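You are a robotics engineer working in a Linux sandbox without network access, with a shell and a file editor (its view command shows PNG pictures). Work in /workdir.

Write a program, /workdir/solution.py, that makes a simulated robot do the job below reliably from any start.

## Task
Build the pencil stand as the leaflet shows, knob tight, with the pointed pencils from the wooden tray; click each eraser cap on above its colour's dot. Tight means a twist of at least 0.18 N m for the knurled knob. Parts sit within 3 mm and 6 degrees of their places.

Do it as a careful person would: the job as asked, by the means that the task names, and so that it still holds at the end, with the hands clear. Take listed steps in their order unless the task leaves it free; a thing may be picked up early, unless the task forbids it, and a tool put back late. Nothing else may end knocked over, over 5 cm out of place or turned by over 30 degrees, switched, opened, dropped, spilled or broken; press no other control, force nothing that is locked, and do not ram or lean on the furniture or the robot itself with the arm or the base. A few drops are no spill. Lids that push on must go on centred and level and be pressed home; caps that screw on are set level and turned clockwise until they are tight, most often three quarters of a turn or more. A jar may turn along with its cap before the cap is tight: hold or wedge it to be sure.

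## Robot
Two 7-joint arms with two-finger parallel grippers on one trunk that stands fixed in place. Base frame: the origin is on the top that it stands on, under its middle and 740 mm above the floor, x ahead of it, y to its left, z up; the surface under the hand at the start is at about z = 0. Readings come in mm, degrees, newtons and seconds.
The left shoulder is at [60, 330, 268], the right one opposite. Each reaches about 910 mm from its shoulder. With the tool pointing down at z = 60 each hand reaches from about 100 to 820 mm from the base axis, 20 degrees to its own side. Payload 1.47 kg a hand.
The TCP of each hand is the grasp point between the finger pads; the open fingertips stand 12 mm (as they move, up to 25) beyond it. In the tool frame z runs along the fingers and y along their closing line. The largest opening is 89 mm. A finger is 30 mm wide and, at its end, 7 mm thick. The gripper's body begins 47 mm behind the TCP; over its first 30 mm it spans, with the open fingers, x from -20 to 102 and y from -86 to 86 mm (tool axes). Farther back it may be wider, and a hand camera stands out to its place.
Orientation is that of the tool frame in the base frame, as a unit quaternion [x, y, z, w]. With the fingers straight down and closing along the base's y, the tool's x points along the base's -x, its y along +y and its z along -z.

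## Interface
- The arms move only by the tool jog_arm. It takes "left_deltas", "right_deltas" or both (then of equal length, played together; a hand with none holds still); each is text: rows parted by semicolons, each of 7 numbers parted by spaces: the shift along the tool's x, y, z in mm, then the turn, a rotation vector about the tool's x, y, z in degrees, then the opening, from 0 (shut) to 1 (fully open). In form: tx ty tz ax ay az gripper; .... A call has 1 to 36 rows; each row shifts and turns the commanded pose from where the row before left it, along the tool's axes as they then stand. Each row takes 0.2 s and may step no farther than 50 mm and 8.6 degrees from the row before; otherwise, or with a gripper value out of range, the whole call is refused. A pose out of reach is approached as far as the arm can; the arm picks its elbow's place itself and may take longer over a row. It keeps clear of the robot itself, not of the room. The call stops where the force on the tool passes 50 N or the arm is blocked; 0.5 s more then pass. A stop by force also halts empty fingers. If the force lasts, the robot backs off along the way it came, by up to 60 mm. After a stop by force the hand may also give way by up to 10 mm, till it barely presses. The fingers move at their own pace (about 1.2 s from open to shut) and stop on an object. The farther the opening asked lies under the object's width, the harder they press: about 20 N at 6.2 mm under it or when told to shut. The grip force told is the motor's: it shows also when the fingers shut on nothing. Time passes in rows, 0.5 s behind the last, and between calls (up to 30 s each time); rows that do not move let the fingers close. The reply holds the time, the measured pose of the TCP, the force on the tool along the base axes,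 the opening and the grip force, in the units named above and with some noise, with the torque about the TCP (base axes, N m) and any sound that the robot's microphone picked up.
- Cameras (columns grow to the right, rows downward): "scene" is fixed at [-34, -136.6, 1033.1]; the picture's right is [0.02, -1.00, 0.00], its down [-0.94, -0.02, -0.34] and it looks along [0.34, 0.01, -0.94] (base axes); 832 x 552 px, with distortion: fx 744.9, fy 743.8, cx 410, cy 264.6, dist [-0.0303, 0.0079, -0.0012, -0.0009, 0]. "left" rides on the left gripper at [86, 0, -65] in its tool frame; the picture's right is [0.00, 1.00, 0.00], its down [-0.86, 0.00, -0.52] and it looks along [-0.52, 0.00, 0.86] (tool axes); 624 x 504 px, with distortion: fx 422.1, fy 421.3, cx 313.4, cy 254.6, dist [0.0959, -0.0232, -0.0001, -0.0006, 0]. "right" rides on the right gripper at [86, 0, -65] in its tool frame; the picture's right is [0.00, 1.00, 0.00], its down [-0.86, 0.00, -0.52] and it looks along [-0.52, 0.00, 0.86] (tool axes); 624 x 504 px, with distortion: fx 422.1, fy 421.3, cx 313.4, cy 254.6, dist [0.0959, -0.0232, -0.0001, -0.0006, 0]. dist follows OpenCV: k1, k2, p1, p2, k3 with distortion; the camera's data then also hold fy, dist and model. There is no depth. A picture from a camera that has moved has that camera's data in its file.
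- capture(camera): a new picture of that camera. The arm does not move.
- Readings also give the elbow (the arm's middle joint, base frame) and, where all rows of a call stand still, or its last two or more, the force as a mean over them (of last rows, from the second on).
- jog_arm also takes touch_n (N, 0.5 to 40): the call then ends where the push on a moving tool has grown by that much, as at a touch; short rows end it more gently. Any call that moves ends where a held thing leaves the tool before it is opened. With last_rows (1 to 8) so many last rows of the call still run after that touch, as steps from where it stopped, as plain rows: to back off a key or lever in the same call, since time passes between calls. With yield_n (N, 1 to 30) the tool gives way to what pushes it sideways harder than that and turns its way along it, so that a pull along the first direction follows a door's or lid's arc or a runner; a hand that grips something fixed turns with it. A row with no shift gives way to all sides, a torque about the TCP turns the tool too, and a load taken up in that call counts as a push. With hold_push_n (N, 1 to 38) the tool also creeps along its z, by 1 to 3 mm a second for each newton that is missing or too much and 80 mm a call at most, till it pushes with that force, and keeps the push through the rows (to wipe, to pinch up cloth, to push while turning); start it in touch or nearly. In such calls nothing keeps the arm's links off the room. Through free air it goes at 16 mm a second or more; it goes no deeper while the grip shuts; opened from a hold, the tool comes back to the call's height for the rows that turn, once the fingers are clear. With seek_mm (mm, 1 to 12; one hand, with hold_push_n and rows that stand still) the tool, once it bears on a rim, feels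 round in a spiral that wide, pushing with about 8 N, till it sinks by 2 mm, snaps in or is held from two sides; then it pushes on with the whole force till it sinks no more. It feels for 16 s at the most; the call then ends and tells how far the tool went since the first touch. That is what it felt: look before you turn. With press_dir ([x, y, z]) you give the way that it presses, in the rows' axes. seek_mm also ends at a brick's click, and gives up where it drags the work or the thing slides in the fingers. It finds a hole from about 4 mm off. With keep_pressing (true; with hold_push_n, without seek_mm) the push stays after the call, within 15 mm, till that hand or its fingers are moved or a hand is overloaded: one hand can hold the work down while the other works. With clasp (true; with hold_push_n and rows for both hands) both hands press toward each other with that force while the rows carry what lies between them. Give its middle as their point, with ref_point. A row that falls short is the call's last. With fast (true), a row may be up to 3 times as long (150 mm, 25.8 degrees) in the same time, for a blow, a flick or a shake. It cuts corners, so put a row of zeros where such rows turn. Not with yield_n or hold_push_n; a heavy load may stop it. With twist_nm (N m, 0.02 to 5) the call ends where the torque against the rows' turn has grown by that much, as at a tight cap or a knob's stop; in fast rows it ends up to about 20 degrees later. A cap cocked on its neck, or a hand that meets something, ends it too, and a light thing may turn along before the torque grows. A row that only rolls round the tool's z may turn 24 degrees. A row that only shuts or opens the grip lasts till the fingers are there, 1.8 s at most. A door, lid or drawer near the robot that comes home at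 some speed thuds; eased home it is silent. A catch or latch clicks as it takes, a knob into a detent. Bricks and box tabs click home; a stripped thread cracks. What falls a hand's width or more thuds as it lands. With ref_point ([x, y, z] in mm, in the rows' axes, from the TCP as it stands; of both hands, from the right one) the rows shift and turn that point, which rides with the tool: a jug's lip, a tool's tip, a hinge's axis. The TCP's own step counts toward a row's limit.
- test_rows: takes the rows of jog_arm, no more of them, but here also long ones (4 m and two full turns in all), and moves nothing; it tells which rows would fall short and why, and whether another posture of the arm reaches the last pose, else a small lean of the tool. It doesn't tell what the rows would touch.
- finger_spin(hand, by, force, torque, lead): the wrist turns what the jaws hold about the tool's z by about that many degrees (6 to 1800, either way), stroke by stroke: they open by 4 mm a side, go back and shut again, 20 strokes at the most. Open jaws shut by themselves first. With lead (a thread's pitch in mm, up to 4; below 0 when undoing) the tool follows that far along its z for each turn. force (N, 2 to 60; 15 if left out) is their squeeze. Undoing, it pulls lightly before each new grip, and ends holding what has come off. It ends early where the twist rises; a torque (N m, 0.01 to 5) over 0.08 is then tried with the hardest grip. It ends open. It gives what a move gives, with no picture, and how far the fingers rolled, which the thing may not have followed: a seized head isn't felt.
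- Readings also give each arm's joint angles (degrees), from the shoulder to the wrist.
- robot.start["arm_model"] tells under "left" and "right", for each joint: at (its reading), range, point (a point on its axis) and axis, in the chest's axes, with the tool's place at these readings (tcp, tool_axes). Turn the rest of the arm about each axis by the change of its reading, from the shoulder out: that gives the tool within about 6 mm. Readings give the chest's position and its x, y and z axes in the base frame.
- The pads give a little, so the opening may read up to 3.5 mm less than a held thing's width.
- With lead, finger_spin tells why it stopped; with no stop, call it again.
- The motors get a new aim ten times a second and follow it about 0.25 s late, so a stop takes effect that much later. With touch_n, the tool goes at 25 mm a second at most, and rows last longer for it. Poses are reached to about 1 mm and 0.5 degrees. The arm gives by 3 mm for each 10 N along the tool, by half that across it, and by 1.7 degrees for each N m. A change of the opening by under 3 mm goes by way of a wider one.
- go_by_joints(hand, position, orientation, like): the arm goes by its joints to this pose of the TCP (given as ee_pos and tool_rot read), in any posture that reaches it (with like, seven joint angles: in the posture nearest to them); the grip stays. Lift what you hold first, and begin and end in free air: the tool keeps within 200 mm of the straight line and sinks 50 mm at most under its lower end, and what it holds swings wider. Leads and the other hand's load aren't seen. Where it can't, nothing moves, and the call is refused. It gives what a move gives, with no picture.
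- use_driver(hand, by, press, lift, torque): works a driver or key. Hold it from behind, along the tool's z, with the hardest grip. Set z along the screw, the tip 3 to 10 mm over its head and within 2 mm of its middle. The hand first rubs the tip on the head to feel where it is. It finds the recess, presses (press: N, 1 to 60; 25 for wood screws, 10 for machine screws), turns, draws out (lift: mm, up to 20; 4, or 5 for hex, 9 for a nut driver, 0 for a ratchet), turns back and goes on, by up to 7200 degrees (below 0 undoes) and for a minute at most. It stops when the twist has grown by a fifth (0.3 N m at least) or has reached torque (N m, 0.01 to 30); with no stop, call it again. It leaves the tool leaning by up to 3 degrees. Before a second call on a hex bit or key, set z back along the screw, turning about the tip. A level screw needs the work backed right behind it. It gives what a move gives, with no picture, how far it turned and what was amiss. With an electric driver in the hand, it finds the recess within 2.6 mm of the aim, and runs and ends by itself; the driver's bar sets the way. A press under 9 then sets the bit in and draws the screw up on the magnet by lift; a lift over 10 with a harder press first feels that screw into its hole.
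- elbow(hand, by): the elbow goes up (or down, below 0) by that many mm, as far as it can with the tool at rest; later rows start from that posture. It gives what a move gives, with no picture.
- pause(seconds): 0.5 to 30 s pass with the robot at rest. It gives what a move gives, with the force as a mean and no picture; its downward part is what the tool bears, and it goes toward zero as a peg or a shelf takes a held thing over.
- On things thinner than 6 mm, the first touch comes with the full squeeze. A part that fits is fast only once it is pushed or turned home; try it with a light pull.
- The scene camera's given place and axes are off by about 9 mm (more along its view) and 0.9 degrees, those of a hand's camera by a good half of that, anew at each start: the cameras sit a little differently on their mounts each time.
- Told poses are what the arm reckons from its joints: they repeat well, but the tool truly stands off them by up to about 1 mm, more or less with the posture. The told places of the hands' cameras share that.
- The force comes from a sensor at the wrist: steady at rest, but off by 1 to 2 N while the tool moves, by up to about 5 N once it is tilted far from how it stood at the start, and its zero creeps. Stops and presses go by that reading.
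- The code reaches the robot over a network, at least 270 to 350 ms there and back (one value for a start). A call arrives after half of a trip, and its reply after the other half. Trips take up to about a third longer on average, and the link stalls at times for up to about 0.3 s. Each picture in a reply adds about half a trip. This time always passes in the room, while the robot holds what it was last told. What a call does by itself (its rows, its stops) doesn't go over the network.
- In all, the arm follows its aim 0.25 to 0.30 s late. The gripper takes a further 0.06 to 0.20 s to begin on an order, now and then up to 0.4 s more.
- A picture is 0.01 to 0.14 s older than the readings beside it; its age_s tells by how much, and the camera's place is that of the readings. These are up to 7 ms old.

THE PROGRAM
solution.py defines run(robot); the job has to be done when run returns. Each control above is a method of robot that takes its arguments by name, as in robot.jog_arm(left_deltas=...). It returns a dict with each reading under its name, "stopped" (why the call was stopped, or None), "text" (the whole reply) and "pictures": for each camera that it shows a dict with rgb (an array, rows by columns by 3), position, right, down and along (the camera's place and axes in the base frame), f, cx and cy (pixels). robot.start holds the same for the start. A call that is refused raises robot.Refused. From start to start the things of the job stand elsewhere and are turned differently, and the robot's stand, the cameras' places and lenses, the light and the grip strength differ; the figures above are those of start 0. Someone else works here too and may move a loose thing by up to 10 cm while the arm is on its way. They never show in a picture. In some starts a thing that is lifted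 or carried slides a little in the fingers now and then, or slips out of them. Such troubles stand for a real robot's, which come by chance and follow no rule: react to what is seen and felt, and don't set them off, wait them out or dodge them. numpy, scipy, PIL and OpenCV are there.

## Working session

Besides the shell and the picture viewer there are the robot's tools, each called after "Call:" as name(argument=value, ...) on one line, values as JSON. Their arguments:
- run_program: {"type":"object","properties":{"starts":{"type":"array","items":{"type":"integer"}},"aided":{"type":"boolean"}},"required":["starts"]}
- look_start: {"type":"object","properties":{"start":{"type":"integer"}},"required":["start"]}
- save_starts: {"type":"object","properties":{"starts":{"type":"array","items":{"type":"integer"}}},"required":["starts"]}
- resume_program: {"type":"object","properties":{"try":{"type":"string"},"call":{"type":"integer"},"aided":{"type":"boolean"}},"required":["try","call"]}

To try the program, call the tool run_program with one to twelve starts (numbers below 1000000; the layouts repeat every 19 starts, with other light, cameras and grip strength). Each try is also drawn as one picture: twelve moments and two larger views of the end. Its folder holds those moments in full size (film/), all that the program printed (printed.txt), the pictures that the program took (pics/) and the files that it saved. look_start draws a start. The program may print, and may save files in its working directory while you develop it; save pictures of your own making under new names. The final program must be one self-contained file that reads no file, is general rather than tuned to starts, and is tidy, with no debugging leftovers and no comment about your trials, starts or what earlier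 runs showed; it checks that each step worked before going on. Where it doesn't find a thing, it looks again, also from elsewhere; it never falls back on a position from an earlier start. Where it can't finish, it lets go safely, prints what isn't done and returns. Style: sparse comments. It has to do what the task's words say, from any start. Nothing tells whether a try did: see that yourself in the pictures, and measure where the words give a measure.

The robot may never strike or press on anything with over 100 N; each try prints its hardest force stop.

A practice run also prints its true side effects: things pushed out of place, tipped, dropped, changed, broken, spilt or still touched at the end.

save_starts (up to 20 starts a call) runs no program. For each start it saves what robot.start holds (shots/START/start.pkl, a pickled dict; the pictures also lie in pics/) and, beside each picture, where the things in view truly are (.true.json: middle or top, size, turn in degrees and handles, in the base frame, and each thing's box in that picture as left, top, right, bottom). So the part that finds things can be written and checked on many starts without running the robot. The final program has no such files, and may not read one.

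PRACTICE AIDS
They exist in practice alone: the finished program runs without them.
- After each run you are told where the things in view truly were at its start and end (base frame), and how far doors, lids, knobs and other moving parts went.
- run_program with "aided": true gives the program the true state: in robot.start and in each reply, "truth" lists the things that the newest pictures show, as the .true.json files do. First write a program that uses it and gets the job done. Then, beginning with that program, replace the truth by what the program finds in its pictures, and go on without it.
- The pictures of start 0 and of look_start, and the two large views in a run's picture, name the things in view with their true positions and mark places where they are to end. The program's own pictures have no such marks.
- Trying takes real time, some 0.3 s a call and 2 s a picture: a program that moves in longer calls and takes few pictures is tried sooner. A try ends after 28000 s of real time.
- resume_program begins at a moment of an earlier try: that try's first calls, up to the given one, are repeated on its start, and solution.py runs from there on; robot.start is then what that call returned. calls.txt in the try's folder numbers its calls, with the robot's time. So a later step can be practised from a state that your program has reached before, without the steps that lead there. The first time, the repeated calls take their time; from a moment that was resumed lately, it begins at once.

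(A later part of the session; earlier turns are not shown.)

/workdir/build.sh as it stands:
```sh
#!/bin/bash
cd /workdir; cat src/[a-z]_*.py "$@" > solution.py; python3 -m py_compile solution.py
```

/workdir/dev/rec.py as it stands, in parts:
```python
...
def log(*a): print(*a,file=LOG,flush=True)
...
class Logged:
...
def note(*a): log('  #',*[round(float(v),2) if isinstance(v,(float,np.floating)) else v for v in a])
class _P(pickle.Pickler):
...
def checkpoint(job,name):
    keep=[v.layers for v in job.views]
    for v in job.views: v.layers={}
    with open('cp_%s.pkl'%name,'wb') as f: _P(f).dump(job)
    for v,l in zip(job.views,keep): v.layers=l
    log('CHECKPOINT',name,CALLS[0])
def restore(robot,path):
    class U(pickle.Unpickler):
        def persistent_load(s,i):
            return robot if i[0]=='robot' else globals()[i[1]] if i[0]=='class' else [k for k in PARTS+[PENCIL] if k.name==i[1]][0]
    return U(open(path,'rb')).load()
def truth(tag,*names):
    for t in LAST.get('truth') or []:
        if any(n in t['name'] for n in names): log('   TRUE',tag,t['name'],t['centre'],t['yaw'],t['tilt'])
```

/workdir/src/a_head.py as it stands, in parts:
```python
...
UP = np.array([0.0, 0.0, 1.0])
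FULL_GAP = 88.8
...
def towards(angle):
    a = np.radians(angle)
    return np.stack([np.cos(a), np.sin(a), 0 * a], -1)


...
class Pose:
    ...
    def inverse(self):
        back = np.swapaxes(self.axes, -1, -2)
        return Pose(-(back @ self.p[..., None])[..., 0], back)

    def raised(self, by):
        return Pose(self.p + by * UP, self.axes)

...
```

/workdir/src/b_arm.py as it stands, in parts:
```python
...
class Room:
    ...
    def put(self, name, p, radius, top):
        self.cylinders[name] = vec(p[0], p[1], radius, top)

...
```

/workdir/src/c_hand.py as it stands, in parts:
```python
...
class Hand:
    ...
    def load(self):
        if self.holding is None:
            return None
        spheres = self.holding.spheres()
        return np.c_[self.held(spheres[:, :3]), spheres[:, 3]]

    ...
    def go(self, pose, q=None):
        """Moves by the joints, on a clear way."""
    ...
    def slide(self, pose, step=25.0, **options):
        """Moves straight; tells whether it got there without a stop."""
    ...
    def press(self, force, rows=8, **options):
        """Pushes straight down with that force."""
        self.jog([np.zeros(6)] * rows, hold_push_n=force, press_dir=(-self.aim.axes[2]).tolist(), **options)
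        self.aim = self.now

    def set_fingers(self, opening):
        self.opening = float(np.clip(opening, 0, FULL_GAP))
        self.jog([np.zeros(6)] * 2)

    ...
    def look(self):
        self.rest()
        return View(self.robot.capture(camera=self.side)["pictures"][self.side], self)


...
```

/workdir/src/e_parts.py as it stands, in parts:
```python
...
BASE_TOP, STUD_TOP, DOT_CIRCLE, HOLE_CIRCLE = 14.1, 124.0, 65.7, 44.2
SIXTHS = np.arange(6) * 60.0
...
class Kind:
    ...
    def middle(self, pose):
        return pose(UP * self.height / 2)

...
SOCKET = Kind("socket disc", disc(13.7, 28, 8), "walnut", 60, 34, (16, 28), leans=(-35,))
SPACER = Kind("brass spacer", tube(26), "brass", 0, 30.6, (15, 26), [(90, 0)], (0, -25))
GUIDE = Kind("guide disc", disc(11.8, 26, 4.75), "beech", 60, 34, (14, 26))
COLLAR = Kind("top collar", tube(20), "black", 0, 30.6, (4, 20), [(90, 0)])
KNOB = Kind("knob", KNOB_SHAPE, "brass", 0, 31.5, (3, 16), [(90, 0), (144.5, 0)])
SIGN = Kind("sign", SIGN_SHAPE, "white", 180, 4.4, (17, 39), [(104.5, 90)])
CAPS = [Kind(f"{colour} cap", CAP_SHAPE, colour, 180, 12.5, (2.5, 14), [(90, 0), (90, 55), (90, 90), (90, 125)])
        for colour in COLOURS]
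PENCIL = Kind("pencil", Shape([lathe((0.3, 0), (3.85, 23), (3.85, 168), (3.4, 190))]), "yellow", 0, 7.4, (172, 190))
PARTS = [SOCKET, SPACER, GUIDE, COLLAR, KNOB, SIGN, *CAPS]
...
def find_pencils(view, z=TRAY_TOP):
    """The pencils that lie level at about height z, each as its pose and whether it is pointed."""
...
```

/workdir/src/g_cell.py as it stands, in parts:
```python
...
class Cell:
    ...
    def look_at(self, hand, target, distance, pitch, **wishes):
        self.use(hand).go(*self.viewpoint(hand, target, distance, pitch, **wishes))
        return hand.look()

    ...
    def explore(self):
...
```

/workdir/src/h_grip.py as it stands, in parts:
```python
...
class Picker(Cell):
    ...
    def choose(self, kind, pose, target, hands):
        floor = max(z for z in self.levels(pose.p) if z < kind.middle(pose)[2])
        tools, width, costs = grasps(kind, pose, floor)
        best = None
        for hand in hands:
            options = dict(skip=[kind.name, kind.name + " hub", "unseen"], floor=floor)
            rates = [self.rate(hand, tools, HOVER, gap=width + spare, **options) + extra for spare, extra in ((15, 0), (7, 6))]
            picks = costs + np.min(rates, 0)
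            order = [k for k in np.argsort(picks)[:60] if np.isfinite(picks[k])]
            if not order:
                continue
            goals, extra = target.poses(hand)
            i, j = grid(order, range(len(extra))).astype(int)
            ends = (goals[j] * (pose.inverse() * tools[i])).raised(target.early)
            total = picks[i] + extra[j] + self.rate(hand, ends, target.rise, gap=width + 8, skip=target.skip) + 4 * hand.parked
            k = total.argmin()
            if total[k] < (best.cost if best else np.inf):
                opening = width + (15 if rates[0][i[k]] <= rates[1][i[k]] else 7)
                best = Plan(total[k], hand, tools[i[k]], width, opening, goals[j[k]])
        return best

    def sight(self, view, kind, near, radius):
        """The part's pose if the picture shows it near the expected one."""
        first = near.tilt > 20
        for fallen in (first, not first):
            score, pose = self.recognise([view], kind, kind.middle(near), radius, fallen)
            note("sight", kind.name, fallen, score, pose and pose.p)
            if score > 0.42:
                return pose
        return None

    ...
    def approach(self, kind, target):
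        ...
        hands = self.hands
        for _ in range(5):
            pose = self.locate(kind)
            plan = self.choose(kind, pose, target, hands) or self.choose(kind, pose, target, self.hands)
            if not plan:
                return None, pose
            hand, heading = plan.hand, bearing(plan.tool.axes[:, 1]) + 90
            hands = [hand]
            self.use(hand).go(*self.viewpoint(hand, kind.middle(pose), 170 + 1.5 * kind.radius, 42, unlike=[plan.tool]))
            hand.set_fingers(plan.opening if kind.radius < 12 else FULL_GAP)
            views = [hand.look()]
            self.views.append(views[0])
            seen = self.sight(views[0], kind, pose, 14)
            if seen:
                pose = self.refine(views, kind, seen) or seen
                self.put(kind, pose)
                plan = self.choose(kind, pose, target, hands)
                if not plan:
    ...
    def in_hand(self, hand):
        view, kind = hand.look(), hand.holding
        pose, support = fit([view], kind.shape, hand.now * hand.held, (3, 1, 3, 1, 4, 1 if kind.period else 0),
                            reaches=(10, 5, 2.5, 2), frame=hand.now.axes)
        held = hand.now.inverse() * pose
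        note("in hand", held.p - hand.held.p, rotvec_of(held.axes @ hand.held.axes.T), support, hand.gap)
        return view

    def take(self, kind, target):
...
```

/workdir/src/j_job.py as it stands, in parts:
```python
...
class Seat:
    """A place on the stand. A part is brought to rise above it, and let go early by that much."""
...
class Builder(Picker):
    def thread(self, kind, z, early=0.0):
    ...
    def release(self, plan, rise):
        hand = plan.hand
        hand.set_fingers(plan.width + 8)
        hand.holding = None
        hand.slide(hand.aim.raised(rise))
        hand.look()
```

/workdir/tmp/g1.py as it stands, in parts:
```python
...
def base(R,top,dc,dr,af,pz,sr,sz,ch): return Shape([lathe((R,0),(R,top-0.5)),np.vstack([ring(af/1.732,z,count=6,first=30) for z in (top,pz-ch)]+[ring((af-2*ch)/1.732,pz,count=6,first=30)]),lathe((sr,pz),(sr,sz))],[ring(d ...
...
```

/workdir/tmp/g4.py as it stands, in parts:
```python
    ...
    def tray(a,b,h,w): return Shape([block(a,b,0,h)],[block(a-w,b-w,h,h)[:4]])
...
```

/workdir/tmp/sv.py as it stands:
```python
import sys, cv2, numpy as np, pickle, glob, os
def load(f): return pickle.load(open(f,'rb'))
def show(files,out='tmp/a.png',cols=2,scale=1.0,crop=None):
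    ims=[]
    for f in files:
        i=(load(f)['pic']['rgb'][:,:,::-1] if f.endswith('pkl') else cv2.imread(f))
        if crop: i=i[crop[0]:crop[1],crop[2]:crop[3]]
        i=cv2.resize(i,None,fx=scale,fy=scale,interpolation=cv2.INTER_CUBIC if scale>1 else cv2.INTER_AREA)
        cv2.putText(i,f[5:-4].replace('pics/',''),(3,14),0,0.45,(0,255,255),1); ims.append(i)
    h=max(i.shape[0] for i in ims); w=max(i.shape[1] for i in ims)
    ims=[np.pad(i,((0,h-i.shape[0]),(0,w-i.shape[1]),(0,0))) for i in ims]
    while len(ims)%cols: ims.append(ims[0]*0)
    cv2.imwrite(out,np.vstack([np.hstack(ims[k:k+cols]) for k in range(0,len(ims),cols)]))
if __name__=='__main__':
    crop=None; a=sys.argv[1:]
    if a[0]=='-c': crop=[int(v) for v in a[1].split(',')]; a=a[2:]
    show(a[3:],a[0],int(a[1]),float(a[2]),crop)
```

View /workdir/tmp/a.png

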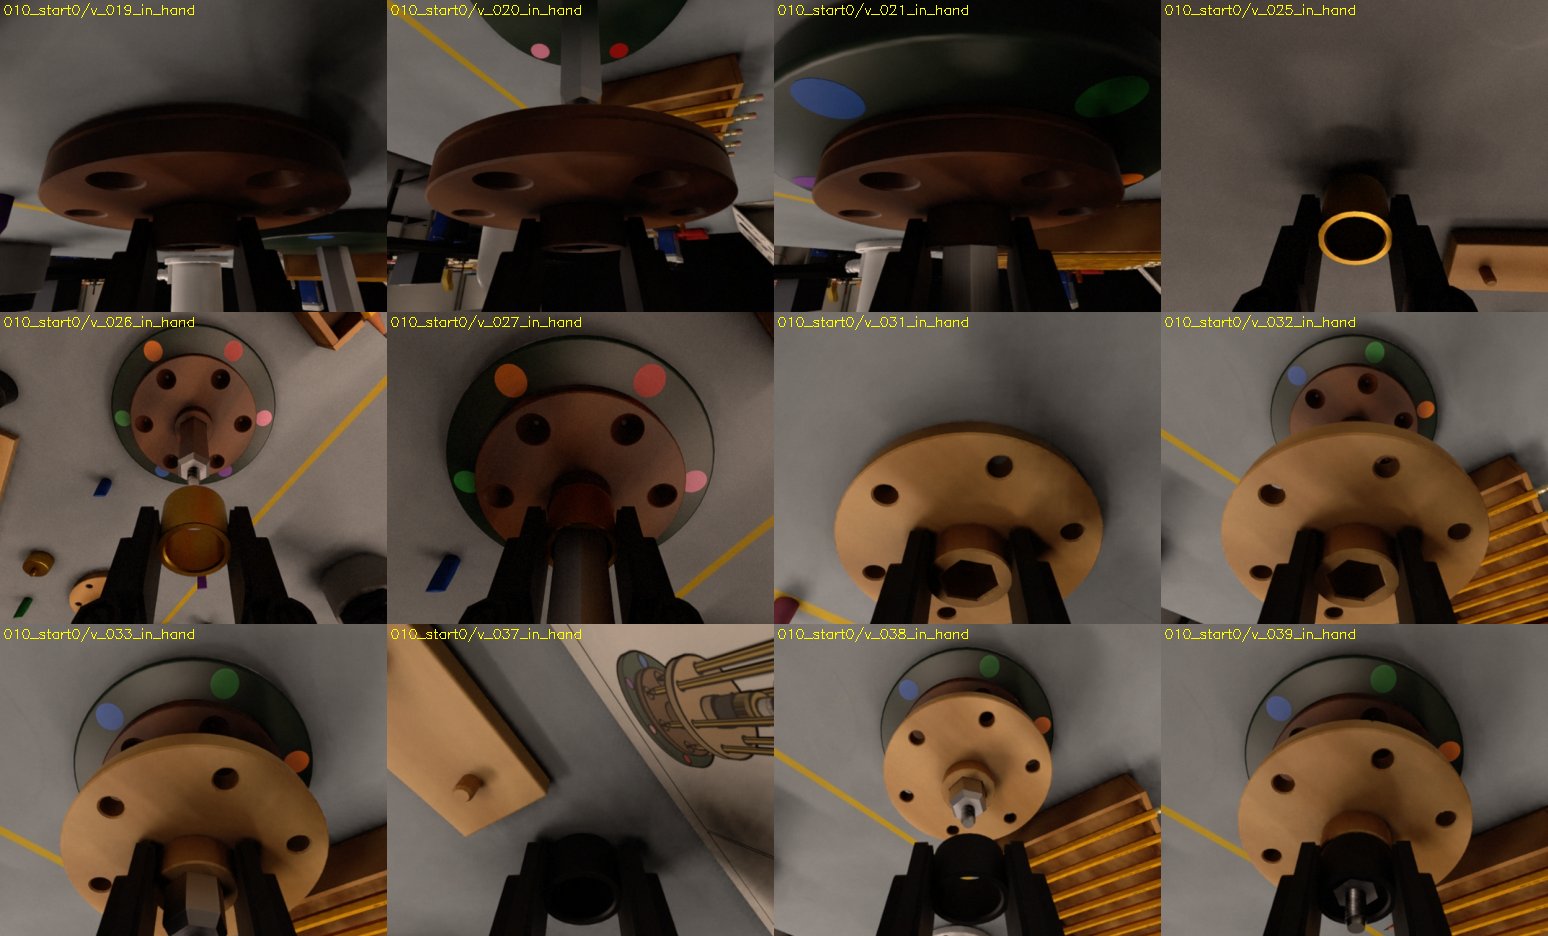

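```bash
cd /workdir && cat > dev/t1.py <<'E'

def run(robot):
    robot=Logged(robot,'/workdir/runs/010_start0',185)
    try:
        job=Builder(robot); job.explore()
        for kind,z in ((SOCKET,14.1),(SPACER,42),(GUIDE,68),(COLLAR,94)):
            plan=job.thread(kind,z)
            job.release(plan,STUD_TOP+15-z); truth('end',kind.name)
            if kind.radius>50: job.room.put('discs',job.base.p,57,z+14)
        checkpoint(job,'collar')
        plan=job.thread(KNOB,114.0); hand=plan.hand; truth('set','knob')
        for k in range(4):
            r=hand.note(robot.finger_spin(hand=hand.side,by=720,force=15,torque=0.28,lead=1.25)); hand.aim=hand.now; hand.opening=hand.gap
            hand.look(); truth('spun','knob')
            if 'tight' in r['text'] or r['stopped']: break
        job.release(plan,40); truth('end','knob')
        checkpoint(job,'knob')
    except Exception:
        traceback.print_exc(file=LOG); traceback.print_exc()
E
./build.sh dev/rec.py dev/t1.py && echo ok
```

```text
ok
```

Call:
resume_program(try="010_start0", call=185, aided=true)

```text
start 0: the program ran to its end; ended at 561 s after 37 calls; force stops 0; side effects: none; picture: runs/011_start0/film.png
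truly, at the start (base frame, mm): socket disc middle [285.0, 70.0, 14.0], turned -90.0 degrees; brass spacer middle [513.0, 287.0, 13.0], turned 114.0 degrees; guide disc middle [285.0, 210.0, 13.0], turned -90.0 degrees; top collar middle [482.0, -28.0, 10.0], turned -11.0 degrees; pointed pencil middle [325.0, -241.0, 35.0], turned 168.0 degrees; pointed pencil middle [320.0, -272.0, 35.0], turned -12.0 degrees; pointed pencil middle [306.0, -335.0, 35.0], turned 168.0 degrees; pointed pencil middle [298.0, -366.0, 35.0], turned 168.0 degrees; pointed pencil middle [286.0, -429.0, 34.0], turned -12.0 degrees; pointed pencil middle [275.0, -459.0, 35.0], turned 168.0 degrees; knurled knob middle [394.0, 180.0, 13.0], turned 48.0 degrees; small sign middle [119.0, 205.0, 20.0], turned -41.0 degrees; eraser cap middle [528.0, 176.0, 13.0], turned 4.0 degrees; eraser cap middle [479.0, 80.0, 23.0], turned 52.0 degrees; eraser cap middle [388.0, 272.0, 13.0], turned 38.0 degrees; eraser cap middle [365.0, 24.0, 13.0], turned 30.0 degrees
truly, at the end (base frame, mm): socket disc middle [320.0, -95.0, 28.0], turned -90.0 degrees; brass spacer middle [320.0, -96.0, 55.0], turned 53.0 degrees; guide disc middle [320.0, -95.0, 81.0], turned -90.0 degrees; top collar middle [321.0, -95.0, 104.0], turned -26.0 degrees; pointed pencil middle [325.0, -241.0, 35.0], turned 168.0 degrees; pointed pencil middle [320.0, -272.0, 35.0], turned -12.0 degrees; pointed pencil middle [306.0, -335.0, 35.0], turned 168.0 degrees; pointed pencil middle [298.0, -366.0, 35.0], turned 168.0 degrees; pointed pencil middle [286.0, -429.0, 34.0], turned -12.0 degrees; knurled knob middle [320.0, -95.0, 126.0], turned 18.0 degrees; small sign middle [119.0, 205.0, 20.0], turned -41.0 degrees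; eraser cap middle [528.0, 176.0, 13.0], turned 4.0 degrees; eraser cap middle [479.0, 80.0, 23.0], turned 52.0 degrees; eraser cap middle [388.0, 272.0, 13.0], turned 38.0 degrees; eraser cap middle [365.0, 24.0, 13.0], turned 30.0 degrees; eraser cap middle [194.0, 101.0, 13.0], turned -139.0 degrees
```

```bash
cd /workdir; ls runs | tail -2; d=$(ls -d runs/* | tail -1); sed -n '/CHECKPOINT collar/,$p' $d/log.txt | grep -v "view [0-9]" | cut -c1-420; head -20 $d/printed.txt
```

```text
010_start0
011_start0
CHECKPOINT collar 185
186 352s approach/go r [370.5, 203.2, 108.5] [63, 38, 0, 83, -12, 63, -66] -> [370.8, 203.5, 108.5] F [0.2, -0.1, -0.3] Tz -0.01 gap 38.9 
187 354s approach/set_fingers r {2x[0 0 0 0 0 0 1]} -> [370.8, 203.6, 108.3] F [0.1, -0.1, -0.1] Tz 0.0 gap 88.4 
  # sight knob False 0.73 [394.53 179.07   0.  ]
  # refined knob [394.59 179.37  -0.01] 0.0 0.0 0.71
190 358s approach/go r [394.6, 179.4, 85.2] [57, 36, 0, 91, 0, 53, -3] -> [395.0, 179.0, 85.1] F [0.1, -0.1, -0.2] Tz -0.01 gap 88.4 
191 360s approach/set_fingers r {2x[0 0 0 0 0 0 0.52]} -> [394.3, 179.2, 85.3] F [-0.2, -0.2, -0.1] Tz 0.0 gap 46.5 
  # refined knob [394.5  179.97   0.05] 0.0 0.0 0.65
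194 363s grip/slide r {2x[0.24 -0.19 14.47 0 0 0 0.52]} -> [394.6, 179.9, 56.3] F [0.0, 0.2, 0.0] Tz 0.01 gap 46.5 
195 366s grip/slide r {10x[0 0 2.9 0 0 0 0.52], touch_n: 5} -> [394.6, 180.0, 26.8] F [0.0, -0.2, -0.2] Tz 0.0 gap 46.5 
196 368s grip/set_fingers r {2x[0 0 0 0 0 0 0]} -> [394.5, 179.7, 27.3] F [0.4, 0.0, 0.1] Tz 0.0 gap 31.7 
  # gripped 31.7 31.5 [ 0.   -0.27 -0.  ]
  # in hand [-0.36 -0.48  0.25] [-0.76 -0.62 -0.  ] 0.66 31.7
199 371s take/slide r {3x[0 0 -19.33 0 0 0 0]} -> [394.5, 179.6, 84.7] F [-0.1, -0.3, -1.0] Tz 0.0 gap 31.7 
200 373s thread/go r [320.6, -95.4, 176.2] [42, -19, 0, 145, 0, 54, -3] -> [320.4, -95.8, 175.8] F [-0.1, 0.0, -1.5] Tz -0.02 gap 31.7 
  # in hand [-0.56 -0.35  0.35] [-0.83 -0.58 -0.  ] 0.74 31.7
203 376s thread/slide r {1x[0 0 22 0 0 0 0]} -> [320.5, -95.5, 154.7] F [0.0, -0.3, -1.0] Tz -0.01 gap 31.7 
204 378s thread/slide r {6x[0 0 2.67 0 0 0 0], touch_n: 6} -> [320.4, -95.3, 149.4] F [0.1, -0.3, 0.3] Tz -0.03 gap 31.7 stopped in row 4 (right hand): TOUCH
  # lowered [-0.12  0.11  8.15]
  # in hand [ 0.46 -0.44  0.02] [-0.71 -0.23 -0.  ] 0.76 31.7
   TRUE set knurled knob [320.0, -95.0, 134.0] 35.0 0
207 422s  r finger_spin{by: 720, force: 15, torque: 0.28, lead: 1.25} -> [320.6, -94.9, 148.4] F [0.0, 0.0, 0.1] Tz -0.01 gap 47.9  | fingers rolled: 720.0 | strokes: 5
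   TRUE spun knurled knob [320.0, -95.0, 131.0] 45.0 0
210 476s  r finger_spin{by: 720, force: 15, torque: 0.28, lead: 1.25} -> [320.7, -95.1, 147.2] F [-0.2, -0.3, -0.2] Tz -0.01 gap 47.2  | fingers rolled: 720.0 | strokes: 5
   TRUE spun knurled knob [320.0, -95.0, 129.0] 45.0 0
213 530s  r finger_spin{by: 720, force: 15, torque: 0.28, lead: 1.25} -> [320.4, -95.2, 145.4] F [0.2, -0.4, 0.0] Tz 0.0 gap 47.2  | fingers rolled: 720.0 | strokes: 5
   TRUE spun knurled knob [320.0, -95.0, 126.0] 45.0 0
216 555s  r finger_spin{by: 720, force: 15, torque: 0.28, lead: 1.25} -> [320.8, -95.2, 145.3] F [0.1, -0.1, -0.1] Tz -0.01 gap 47.2 the twist at the wrist rose to the torque asked for | fingers rolled: 10.0 | strokes: 2
   TRUE spun knurled knob [320.0, -95.0, 126.0] 18.0 0
219 558s release/set_fingers r {2x[0 0 0 0 0 0 0.44]} -> [320.8, -95.2, 145.3] F [0.1, -0.2, -0.5] Tz -0.01 gap 39.3 
220 559s release/slide r {2x[0.2 -0.21 -20 0 0 0 0.44]} -> [320.6, -95.1, 185.5] F [-0.1, 0.0, -0.2] Tz -0.01 gap 39.3 
   TRUE end knurled knob [320.0, -95.0, 126.0] 18.0 0
CHECKPOINT knob 222
```

```bash
cd /workdir && python3 - <<'E'
s=open('/workdir/src/h_grip.py').read()
s=s.replace('''        first = near.tilt > 20
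''','''        if kind is PENCIL:
            found = [pose for pose, pointed, *_ in find_pencils(view, near.p[2])
                     if pointed and np.linalg.norm(kind.middle(pose) - kind.middle(near)) < radius]
            return found[0] if found else None
        first = near.tilt > 20
''')
s=s.replace('''skip=[kind.name, kind.name + " hub", "unseen"]''','''skip=[kind.name, kind.name + " hub", "unseen", "pencils"]''')
s=s.replace('''170 + 1.5 * kind.radius, 42, unlike=[plan.tool]))''','''*((260, 14) if kind is PENCIL else (170 + 1.5 * kind.radius, 42)), unlike=[plan.tool]))''')
s=s.replace("plan.opening if kind.radius < 12 else FULL_GAP","plan.opening if kind in CAPS else FULL_GAP")
open('/workdir/src/h_grip.py','w').write(s)
s=open('/workdir/src/e_parts.py').read()
s=s.replace("7.4, (172, 190))","7.4, (174, 190))")
open('/workdir/src/e_parts.py','w').write(s)
E
cat > dev/t1.py <<'E'

def run(robot):
    robot=Logged(robot)
    try:
        job=restore(robot,'/workdir/runs/011_start0/cp_knob.pkl')
        job.room.put('post',job.base.p,17,130); job.room.put('pin',job.base.p,4,139)
        seat=Seat(job,130*UP,(0,180),35,skip=['post','pin'])
        plan=job.take(SIGN,seat); hand=plan.hand
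        tool=plan.goal*hand.held.inverse()
        hand.go(tool.raised(35)); job.in_hand(hand)
        hand.slide(tool.raised(13)); hand.slide(tool.raised(-3),step=2,touch_n=5)
        note('lowered',(hand.now*hand.held).p-plan.goal.p); job.in_hand(hand); truth('','sign')
        for f in (8,14,22):
            hand.press(f); note('pressed',(hand.now*hand.held).p-plan.goal.p)
        job.in_hand(hand); truth('','sign')
        job.release(plan,50); truth('end','sign')
        job.room.put('sign on',job.base.p,19,169)
        checkpoint(job,'sign')
        v=job.look_at(job.right,job.tray.p+35*UP,300,10)
        found=find_pencils(v); 
        for p in found: note(PENCIL.middle(p[0]),p[1:])
        pose=[p[0] for p in found if p[1]][0]
        job.put(PENCIL,pose)
        far=max(SIXTHS,key=lambda a:np.linalg.norm(job.base(HOLE_CIRCLE*towards(a))-job.right.chain.shoulder))
        seat=Seat(job,HOLE_CIRCLE*towards(far)+16*UP,np.arange(0,360,15),85)
        plan=job.take(PENCIL,seat); hand=plan.hand; truth('lifted','pencil')
        job.in_hand(hand)
        tool=plan.goal*hand.held.inverse()
        note('tool',tool.p,tool.axes[:,2],plan.goal.p)
        hand.go(tool.raised(85)); job.in_hand(hand); truth('over','pencil')
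        checkpoint(job,'pencil')
        hand.slide(tool.raised(68)); hand.slide(tool.raised(-5),step=3,touch_n=3)
        note('lowered',(hand.now*hand.held).p-plan.goal.p); job.in_hand(hand); truth('','pencil')
        job.release(plan,35); truth('end','pencil')
        job.look_at(hand,plan.goal.p+120*UP,260,55);truth('end','pencil')
    except Exception:
        traceback.print_exc(file=LOG); traceback.print_exc()
E
./build.sh dev/rec.py dev/t1.py && tail -2 runs/011_start0/calls.txt
```

```text
221 560.4 s pause
222 560.7 s capture
```

Call:
resume_program(try="011_start0", call=222, aided=true)

```text
start 0: the program ran to its end; ended at 664 s after 69 calls; force stops 0; side effects: none; picture: runs/012_start0/film.png
truly, at the start (base frame, mm): socket disc middle [285.0, 70.0, 14.0], turned -90.0 degrees; brass spacer middle [513.0, 287.0, 13.0], turned 114.0 degrees; guide disc middle [285.0, 210.0, 13.0], turned -90.0 degrees; top collar middle [482.0, -28.0, 10.0], turned -11.0 degrees; pointed pencil middle [325.0, -241.0, 35.0], turned 168.0 degrees; pointed pencil middle [320.0, -272.0, 35.0], turned -12.0 degrees; pointed pencil middle [306.0, -335.0, 35.0], turned 168.0 degrees; pointed pencil middle [298.0, -366.0, 35.0], turned 168.0 degrees; pointed pencil middle [286.0, -429.0, 34.0], turned -12.0 degrees; pointed pencil middle [275.0, -459.0, 35.0], turned 168.0 degrees; knurled knob middle [394.0, 180.0, 13.0], turned 48.0 degrees; small sign middle [119.0, 205.0, 20.0], turned -41.0 degrees; eraser cap middle [528.0, 176.0, 13.0], turned 4.0 degrees; eraser cap middle [479.0, 80.0, 23.0], turned 52.0 degrees; eraser cap middle [388.0, 272.0, 13.0], turned 38.0 degrees; eraser cap middle [365.0, 24.0, 13.0], turned 30.0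 degrees
truly, at the end (base frame, mm): socket disc middle [320.0, -95.0, 28.0], turned -90.0 degrees; guide disc middle [320.0, -95.0, 81.0], turned -90.0 degrees; top collar middle [321.0, -95.0, 104.0], turned -26.0 degrees; pointed pencil middle [325.0, -241.0, 35.0], turned 170.0 degrees; pointed pencil middle [320.0, -272.0, 35.0], turned -12.0 degrees; pointed pencil middle [306.0, -335.0, 35.0], turned 169.0 degrees; pointed pencil middle [368.0, -86.0, 143.0], turned -60.0 degrees; pointed pencil middle [286.0, -429.0, 34.0], turned -12.0 degrees; pointed pencil middle [275.0, -459.0, 35.0], turned 170.0 degrees; knurled knob middle [320.0, -95.0, 126.0], turned 18.0 degrees; small sign middle [320.0, -95.0, 150.0], turned 90.0 degrees; eraser cap middle [528.0, 176.0, 13.0], turned 4.0 degrees; eraser cap middle [479.0, 80.0, 23.0], turned 52.0 degrees; eraser cap middle [388.0, 272.0, 13.0], turned 38.0 degrees; eraser cap middle [365.0, 24.0, 13.0], turned 30.0 degrees; eraser cap middle [194.0, 101.0, 13.0], turned -139.0 degrees
```

```bash
cd /workdir && d=$(ls -d runs/* | tail -1); cat $d/log.txt | grep -v "view [0-9]" | grep -v "pencil.* 90$" | cut -c1-260; head -20 $d/printed.txt
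```

```text
1 563s approach/go r [170.8, 233.5, 107.4] [72, 42, 0, 75, 17, 81, 37] -> [170.9, 233.9, 107.9] F [-0.2, -0.1, -0.3] Tz -0.05 gap 39.3 
2 565s approach/set_fingers r {2x[0 0 0 0 0 0 1]} -> [170.9, 233.4, 107.5] F [-0.1, -0.2, -0.2] Tz -0.06 gap 88.8 
  # sight sign False 0.86 [121.06 206.33   0.  ]
  # refined sign [119.73 205.24  -0.64] 139.73 0.0 0.87
5 570s approach/go r [124.0, 201.6, 152.4] [78, 12, 0, 119, 26, 43, 100] -> [123.9, 200.9, 152.8] F [0.1, -0.2, 0.0] Tz -0.03 gap 88.8 
6 571s approach/go r [124.0, 201.6, 102.4] [78, 17, 0, 121, 30, 36, 95] -> [123.8, 201.5, 102.4] F [0.1, -0.5, -0.3] Tz -0.03 gap 88.8 
7 573s approach/set_fingers r {2x[0 0 0 0 0 0 0.22]} -> [123.9, 201.8, 102.2] F [0.0, -0.1, 0.0] Tz -0.04 gap 19.1 
  # refined sign [120.42 205.66  -0.21] 139.54 0.0 0.72
10 576s grip/slide r {1x[5.29 -0.75 13.8 0.06 0 0.18 0.22]} -> [124.6, 202.4, 88.0] F [0.0, -0.2, -0.2] Tz -0.02 gap 19.1 
11 580s grip/slide r {15x[0.98 -0 2.68 -0 0 0 0.22], touch_n: 5} -> [124.6, 201.7, 44.0] F [0.1, -0.1, 0.0] Tz -0.03 gap 19.1 
12 582s grip/set_fingers r {2x[0 0 0 0 0 0 0]} -> [124.6, 201.8, 44.2] F [-0.1, -0.2, 0.0] Tz -0.04 gap 5.0 
  # gripped 5.0 4.4 [-0.12 -0.19 -0.67]
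  # in hand [-2.93 -1.09  3.13] [  0.89 -12.24   0.6 ] 0.74 5.0
15 585s take/slide r {3x[-6.61 0 -18.17 -0 0 0 0]} -> [124.5, 201.6, 102.9] F [0.1, 0.1, -0.2] Tz -0.03 gap 5.0 
16 589s go r [320.7, -89.6, 259.4] [51, -11, 0, 122, -13, 84, -36] -> [321.2, -90.0, 260.0] F [0.3, -0.2, -0.1] Tz -0.03 gap 5.0 
17 590s go r [320.7, -89.6, 209.4] [51, -9, 0, 128, -13, 76, -35] -> [321.0, -90.2, 209.0] F [0.2, -0.1, -0.2] Tz -0.04 gap 5.0 
  # in hand [ 0.93 -0.48 -1.08] [0.45 1.53 0.4 ] 0.9 5.0
20 593s slide r {1x[7.52 -0 20.67 0 0 0 0]} -> [320.8, -89.8, 187.7] F [0.1, -0.4, -0.4] Tz -0.03 gap 5.0 
21 595s slide r {8x[0.68 -0 1.88 0 0 0 0], touch_n: 5} -> [320.8, -89.3, 174.9] F [-0.2, 0.8, -1.0] Tz -0.03 gap 5.0 stopped in row 8 (right hand): TOUCH | heard: snap
  # lowered [-0.    0.3   0.48]
  # in hand [ 1.03 -0.47 -1.34] [-0.74  2.23 -1.23] 0.82 5.0
   TRUE  small sign [320.0, -95.0, 150.0] 90.0 0
24 599s press r {8x[0 0 0 0 0 0 0], hold_push_n: 8, press_dir: [0.3, 0.0, 0.9]} -> [320.9, -89.2, 174.8] F [-3.4, -3.0, 9.2] Tz -0.05 gap 5.0 
  # pressed [0.16 0.21 0.4 ]
25 602s press r {8x[0 0 0 0 0 0 0], hold_push_n: 14, press_dir: [0.3, 0.0, 0.9]} -> [320.9, -89.2, 174.8] F [-4.8, -4.9, 13.8] Tz -0.05 gap 5.0 
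  # pressed [0.16 0.21 0.4 ]
26 604s press r {8x[0 0 0 0 0 0 0], hold_push_n: 22, press_dir: [0.3, 0.0, 0.9]} -> [320.8, -88.9, 173.6] F [-7.1, -5.8, 20.5] Tz -0.05 gap 5.0 
  # pressed [ 0.13  0.57 -0.8 ]
  # in hand [ 0.73 -0.66 -1.8 ] [0.56 5.6  0.65] 0.98 5.3
   TRUE  small sign [320.0, -95.0, 150.0] 90.0 0
29 608s release/set_fingers r {2x[0 0 0 0 0 0 0.14]} -> [320.8, -89.1, 173.5] F [0.2, -0.3, 0.0] Tz -0.04 gap 11.9 
30 609s release/slide r {2x[-8.6 0.02 -23.47 0 0 0 0.14]} -> [320.6, -89.8, 215.0] F [0.5, -0.5, -0.2] Tz -0.05 gap 11.9 
   TRUE end small sign [320.0, -95.0, 150.0] 90.0 0
CHECKPOINT sign 32
33 613s look_at/go r [327.7, -250.2, 239.9] [14, -35, 0, 145, 4, 74, -55] -> [327.5, -250.7, 239.9] F [0.2, -0.2, -0.2] Tz -0.03 gap 11.9 
34 615s look_at/go r [298.3, -353.8, 238.7] [-24, -61, 0, 163, 21, 71, -74] -> [297.7, -353.7, 238.2] F [0.1, -0.1, 0.0] Tz 0.04 gap 11.9 
  # [ 298.83 -367.02   35.  ] (True, 150.5, [-0.28282063603401186, 0.43853149116039275])
  # [ 306.72 -335.75   35.  ] (True, 150.5, [-0.2761962890625, 0.4284932404756546])
  # [ 320.75 -273.72   35.  ] (True, 150.0, [-0.2764892578125, 0.36062622293829916])
  # [ 325.2  -241.88   35.  ] (True, 150.0, [-0.2712646484375, 0.43072000965476037])
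37 618s approach/go r [298.8, -367.1, 199.8] [-24, -51, 0, 163, 19, 67, -91] -> [298.8, -367.1, 199.6] F [0.2, 0.1, 0.1] Tz 0.03 gap 11.9 
38 621s approach/set_fingers r {2x[0 0 0 0 0 0 1]} -> [298.9, -367.0, 199.8] F [0.1, 0.1, -0.2] Tz 0.03 gap 88.4 
  # refined pencil [ 204.9  -345.76   34.86] 0.0 90.0 0.9
41 626s approach/go r [391.2, -385.5, 114.5] [-10, 13, 0, 121, 1, 81, 1] -> [391.8, -385.7, 114.7] F [0.3, -0.6, 0.1] Tz -0.09 gap 88.4 
42 628s approach/set_fingers r {2x[0 0 0 0 0 0 0.26]} -> [391.5, -385.8, 114.3] F [0.1, -0.3, 0.1] Tz -0.07 gap 22.8 
  # refined pencil [ 203.45 -345.55   33.39] 0.0 90.0 0.61
45 631s grip/slide r {2x[11.87 0.35 18.22 0.05 0 0.07 0.26]} -> [389.2, -385.9, 71.2] F [0.0, -0.3, 0.1] Tz -0.07 gap 22.8 
46 633s grip/slide r {6x[1.53 0 2.18 -0 0 0 0.26], touch_n: 5} -> [389.6, -385.6, 55.2] F [0.2, -0.3, 0.0] Tz -0.07 gap 22.8 
47 635s grip/set_fingers r {2x[0 0 0 0 0 0 0]} -> [389.6, -385.6, 55.3] F [0.0, -0.2, -0.2] Tz -0.07 gap 6.9 
  # gripped 6.9 7.7 [0.02 0.31 0.23]
  # in hand [-0.55  1.53 -0.92] [-1.2   0.07 -0.  ] 1.0 6.9
50 638s take/slide r {3x[-11.09 0 -15.84 0 0 0 0]} -> [389.2, -385.4, 112.8] F [-0.1, -0.3, -0.3] Tz -0.08 gap 6.9 
  # in hand [-0.44  1.16 -0.88] [-0.95  0.12  0.  ] 0.93 6.9
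  # tool [353.02 -51.7  206.41] [ 0.22 -0.79 -0.57] [358.85 -72.86  16.  ]
53 642s go r [388.8, -385.2, 222.5] [-12, 4, 2, 113, 1, 98, 2] -> [388.5, -385.6, 222.6] F [-0.1, -0.4, -0.3] Tz -0.1 gap 6.9 
54 644s go r [418.6, -235.7, 298.1] [27, 9, 1, 97, -19, 111, 66] -> [419.0, -235.2, 298.3] F [0.0, -0.3, -0.3] Tz -0.08 gap 6.9 
55 646s go r [353.0, -51.7, 401.4] [66, 14, 0, 82, -39, 125, 130] -> [352.7, -51.1, 401.7] F [0.3, -0.4, -0.2] Tz -0.05 gap 6.9 
56 648s go r [353.0, -51.7, 291.4] [65, 15, 0, 97, -35, 111, 140] -> [352.9, -51.4, 291.2] F [0.3, -0.2, 0.0] Tz -0.04 gap 6.9 
  # in hand [-0.51  0.59 -0.31] [-0.59  0.25  0.  ] 0.69 6.9
   TRUE over pointed pencil [358.0, -72.0, 198.0] -75.0 0
CHECKPOINT pencil 58
59 650s slide r {1x[-13.93 -0 9.75 0 0 0 0]} -> [352.8, -52.0, 275.1] F [0.2, -0.3, -0.4] Tz -0.04 gap 6.9 
60 654s slide r {25x[-2.39 -0 1.67 0 0 0 0], touch_n: 3} -> [353.1, -51.9, 245.6] F [0.5, -0.5, 0.4] Tz -0.04 gap 6.9 stopped in row 12 (right hand): TOUCH
  # lowered [ 0.84 -0.33 39.23]
  # in hand [ 0.2   0.66 -0.08] [-0.61  0.43  0.  ] 0.87 6.9
   TRUE  pointed pencil [358.0, -72.0, 152.0] -75.0 0
63 657s release/set_fingers r {2x[0 0 0 0 0 0 0.18]} -> [353.1, -51.9, 245.6] F [0.3, -0.3, -0.3] Tz -0.05 gap 15.8 
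64 658s release/slide r {2x[14.35 -0.06 -10.01 0 0 0 0.18]} -> [352.9, -52.1, 280.8] F [0.4, -0.4, -0.3] Tz -0.06 gap 15.8 
   TRUE end pointed pencil [368.0, -86.0, 143.0] -60.0 13
67 662s look_at/go r [330.9, -177.2, 260.4] [16, -45, 0, 154, 23, 60, 112] -> [330.6, -177.4, 260.2] F [0.0, 0.1, -0.4] Tz 0.02 gap 15.8 
   TRUE end pointed pencil [368.0, -86.0, 143.0] -60.0 13
   TRUE end pencil stand foot [320.0, -95.0, 62.0] -90.0 0
```

```bash
cd /workdir && ls runs/012_start0 | grep ^v_ | tr '\n' ' '; python3 tmp/sv.py tmp/a.png 4 0.62 runs/012_start0/v_00[2-5]* runs/012_start0/v_01[0-6]*
```

```text
v_001_approach.pkl v_002_approach.pkl v_003_in_hand.pkl v_004_in_hand.pkl v_005_in_hand.pkl v_006_in_hand.pkl v_007_release.pkl v_008_look_at.pkl v_009_approach.pkl v_010_approach.pkl v_011_in_hand.pkl v_012_in_hand.pkl v_013_in_hand.pkl v_014_in_hand.pkl v_015_release.pkl v_016_look_at.pkl 
```

View /workdir/tmp/a.png

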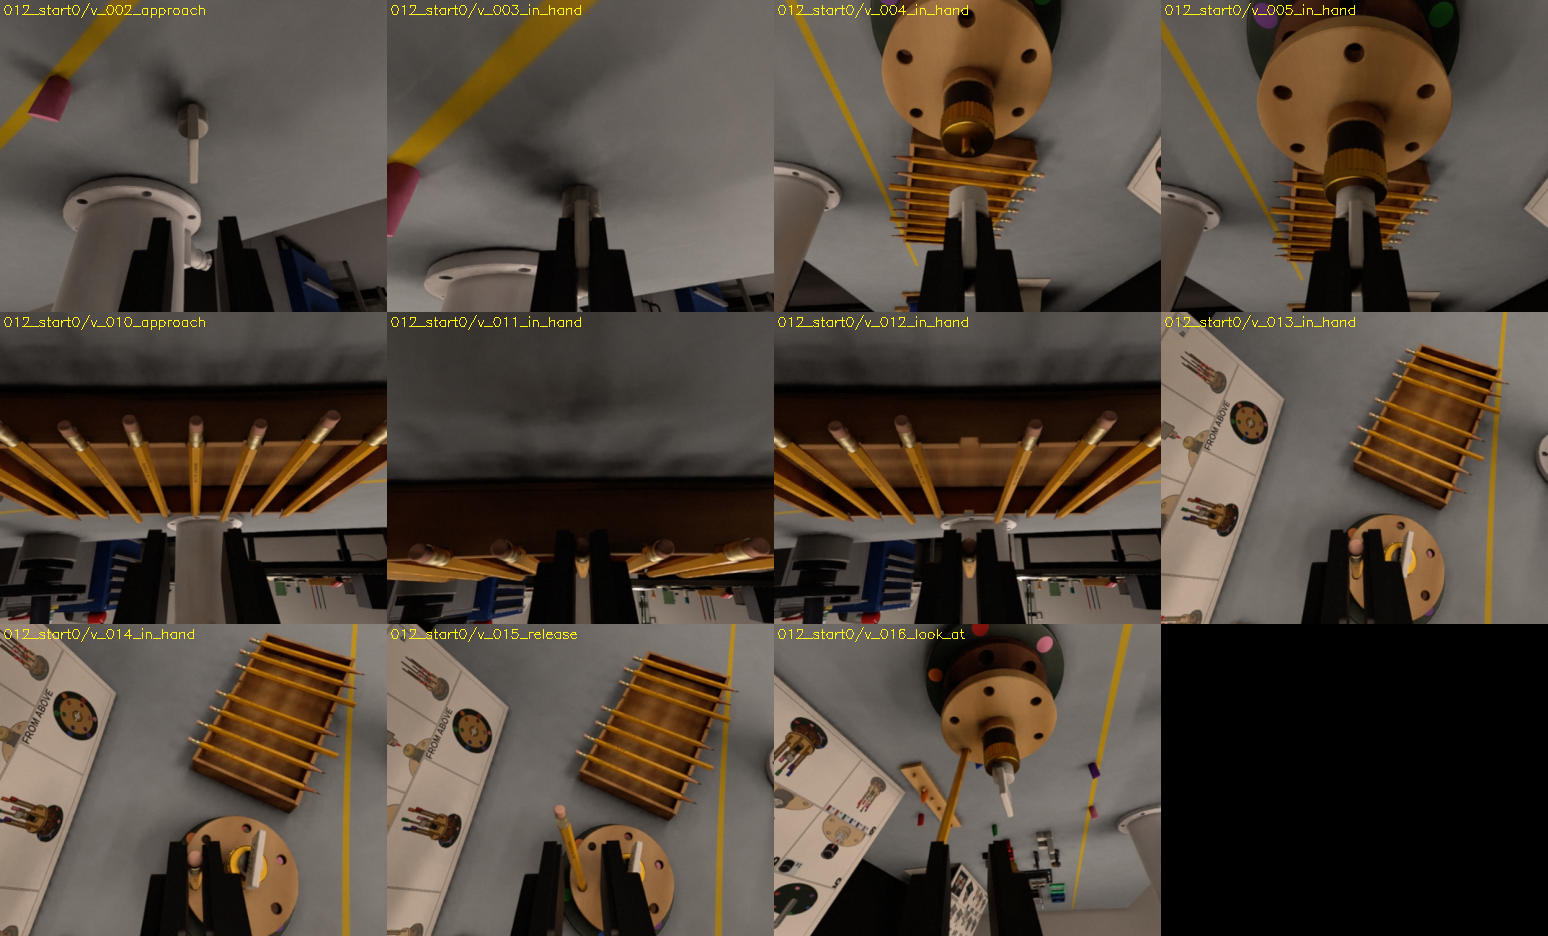

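```bash
cd /workdir && cat > dev/t1.py <<'E'

def run(robot):
    robot=Logged(robot)
    try:
        job=restore(robot,'/workdir/runs/012_start0/cp_pencil.pkl')
        hand=job.right
        goal=hand.aim.raised(-85)*hand.held; tool=hand.aim.raised(-85)
        hand.slide(tool.raised(68))
        for z in (50,44,41,38,35,30,20,10,5,2,0,-2,-4):
            ok=hand.slide(tool.raised(z),step=3,touch_n=10); note(z,(hand.now*hand.held).p)
            if not ok: break
        job.in_hand(hand); truth('','pencil')
        hand.set_fingers(16); hand.holding=None; hand.slide(hand.aim.raised(35)); hand.look(); truth('end','pencil')
        job.room.put('pencil 0',goal.p,6,208)
        job.look_at(hand,goal.p+120*UP,260,55);truth('end','pencil')
        checkpoint(job,'p1')
        kind=CAPS[3]
        top=job.base.inverse()(goal.p)*(1,1,0)+UP*(206-14)
        seat=Seat(job,top,(0,180),45,skip=['pencil 0'])
        plan=job.take(kind,seat); hand=plan.hand
        tool=plan.goal*hand.held.inverse()
        hand.go(tool.raised(45)); job.in_hand(hand); truth('over','pencil','cap')
        checkpoint(job,'cap')
    except Exception:
        traceback.print_exc(file=LOG); traceback.print_exc()
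E
./build.sh dev/rec.py dev/t1.py && sed -n '56,60p' runs/012_start0/calls.txt; sed -n '279,281p' runs/012_start0/calls.txt; wc -l runs/012_start0/calls.txt
```

```text
56 97.5 s capture
57 99.3 s go_by_joints
58 100.7 s go_by_joints
59 102.0 s pause
60 102.3 s capture
279 648.9 s pause
280 649.2 s capture
281 650.4 s jog_arm
291 runs/012_start0/calls.txt
```

```bash
cd /workdir && python3 - <<'E'
s=open('dev/rec.py').read()
s=s.replace("    keep=[v.layers for v in job.views]","    job.calls=CALLS[0]; keep=[v.layers for v in job.views]")
s=s.replace("    return U(open(path,'rb')).load()","    job=U(open(path,'rb')).load(); CALLS[0]=getattr(job,'calls',280); return job")
open('dev/rec.py','w').write(s)
E
cat > lg.sh <<'E'
#!/bin/bash
# lg.sh [run-glob] : filtered log of the newest run
d=$(ls -d /workdir/runs/${1:-*} | tail -1)
grep -v "   view [0-9]" $d/log.txt | grep -v "pencil.* 90$" | grep -v "TRUE.*foot" | cut -c1-${W:-240}; head -20 $d/printed.txt
E
chmod +x lg.sh; ./build.sh dev/rec.py dev/t1.py
```

```text
(no output)
```

Call:
resume_program(try="012_start0", call=280, aided=true)

```text
start 0: the program ran to its end; ended at 711 s after 43 calls; force stops 0; side effects: ps cap blue is still touched; picture: runs/013_start0/film.png
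truly, at the start (base frame, mm): socket disc middle [285.0, 70.0, 14.0], turned -90.0 degrees; brass spacer middle [513.0, 287.0, 13.0], turned 114.0 degrees; guide disc middle [285.0, 210.0, 13.0], turned -90.0 degrees; top collar middle [482.0, -28.0, 10.0], turned -11.0 degrees; pointed pencil middle [325.0, -241.0, 35.0], turned 168.0 degrees; pointed pencil middle [320.0, -272.0, 35.0], turned -12.0 degrees; pointed pencil middle [306.0, -335.0, 35.0], turned 168.0 degrees; pointed pencil middle [298.0, -366.0, 35.0], turned 168.0 degrees; pointed pencil middle [286.0, -429.0, 34.0], turned -12.0 degrees; pointed pencil middle [275.0, -459.0, 35.0], turned 168.0 degrees; knurled knob middle [394.0, 180.0, 13.0], turned 48.0 degrees; small sign middle [119.0, 205.0, 20.0], turned -41.0 degrees; eraser cap middle [528.0, 176.0, 13.0], turned 4.0 degrees; eraser cap middle [479.0, 80.0, 23.0], turned 52.0 degrees; eraser cap middle [388.0, 272.0, 13.0], turned 38.0 degrees; eraser cap middle [365.0, 24.0, 13.0], turned 30.0 degrees
truly, at the end (base frame, mm): socket disc middle [320.0, -95.0, 28.0], turned -90.0 degrees; guide disc middle [320.0, -95.0, 81.0], turned -90.0 degrees; top collar middle [321.0, -95.0, 104.0], turned -26.0 degrees; pointed pencil middle [325.0, -241.0, 35.0], turned 170.0 degrees; pointed pencil middle [320.0, -272.0, 35.0], turned -12.0 degrees; pointed pencil middle [306.0, -335.0, 35.0], turned 169.0 degrees; pointed pencil middle [360.0, -74.0, 113.0], turned -75.0 degrees; pointed pencil middle [286.0, -429.0, 34.0], turned -12.0 degrees; pointed pencil middle [275.0, -459.0, 35.0], turned 170.0 degrees; knurled knob middle [320.0, -95.0, 126.0], turned 18.0 degrees; small sign middle [320.0, -95.0, 150.0], turned 90.0 degrees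; eraser cap middle [528.0, 176.0, 13.0], turned 4.0 degrees; eraser cap middle [479.0, 80.0, 23.0], turned 52.0 degrees; eraser cap middle [388.0, 272.0, 13.0], turned 38.0 degrees; eraser cap middle [358.0, -73.0, 251.0], turned 91.0 degrees; eraser cap middle [194.0, 101.0, 13.0], turned -139.0 degrees
```

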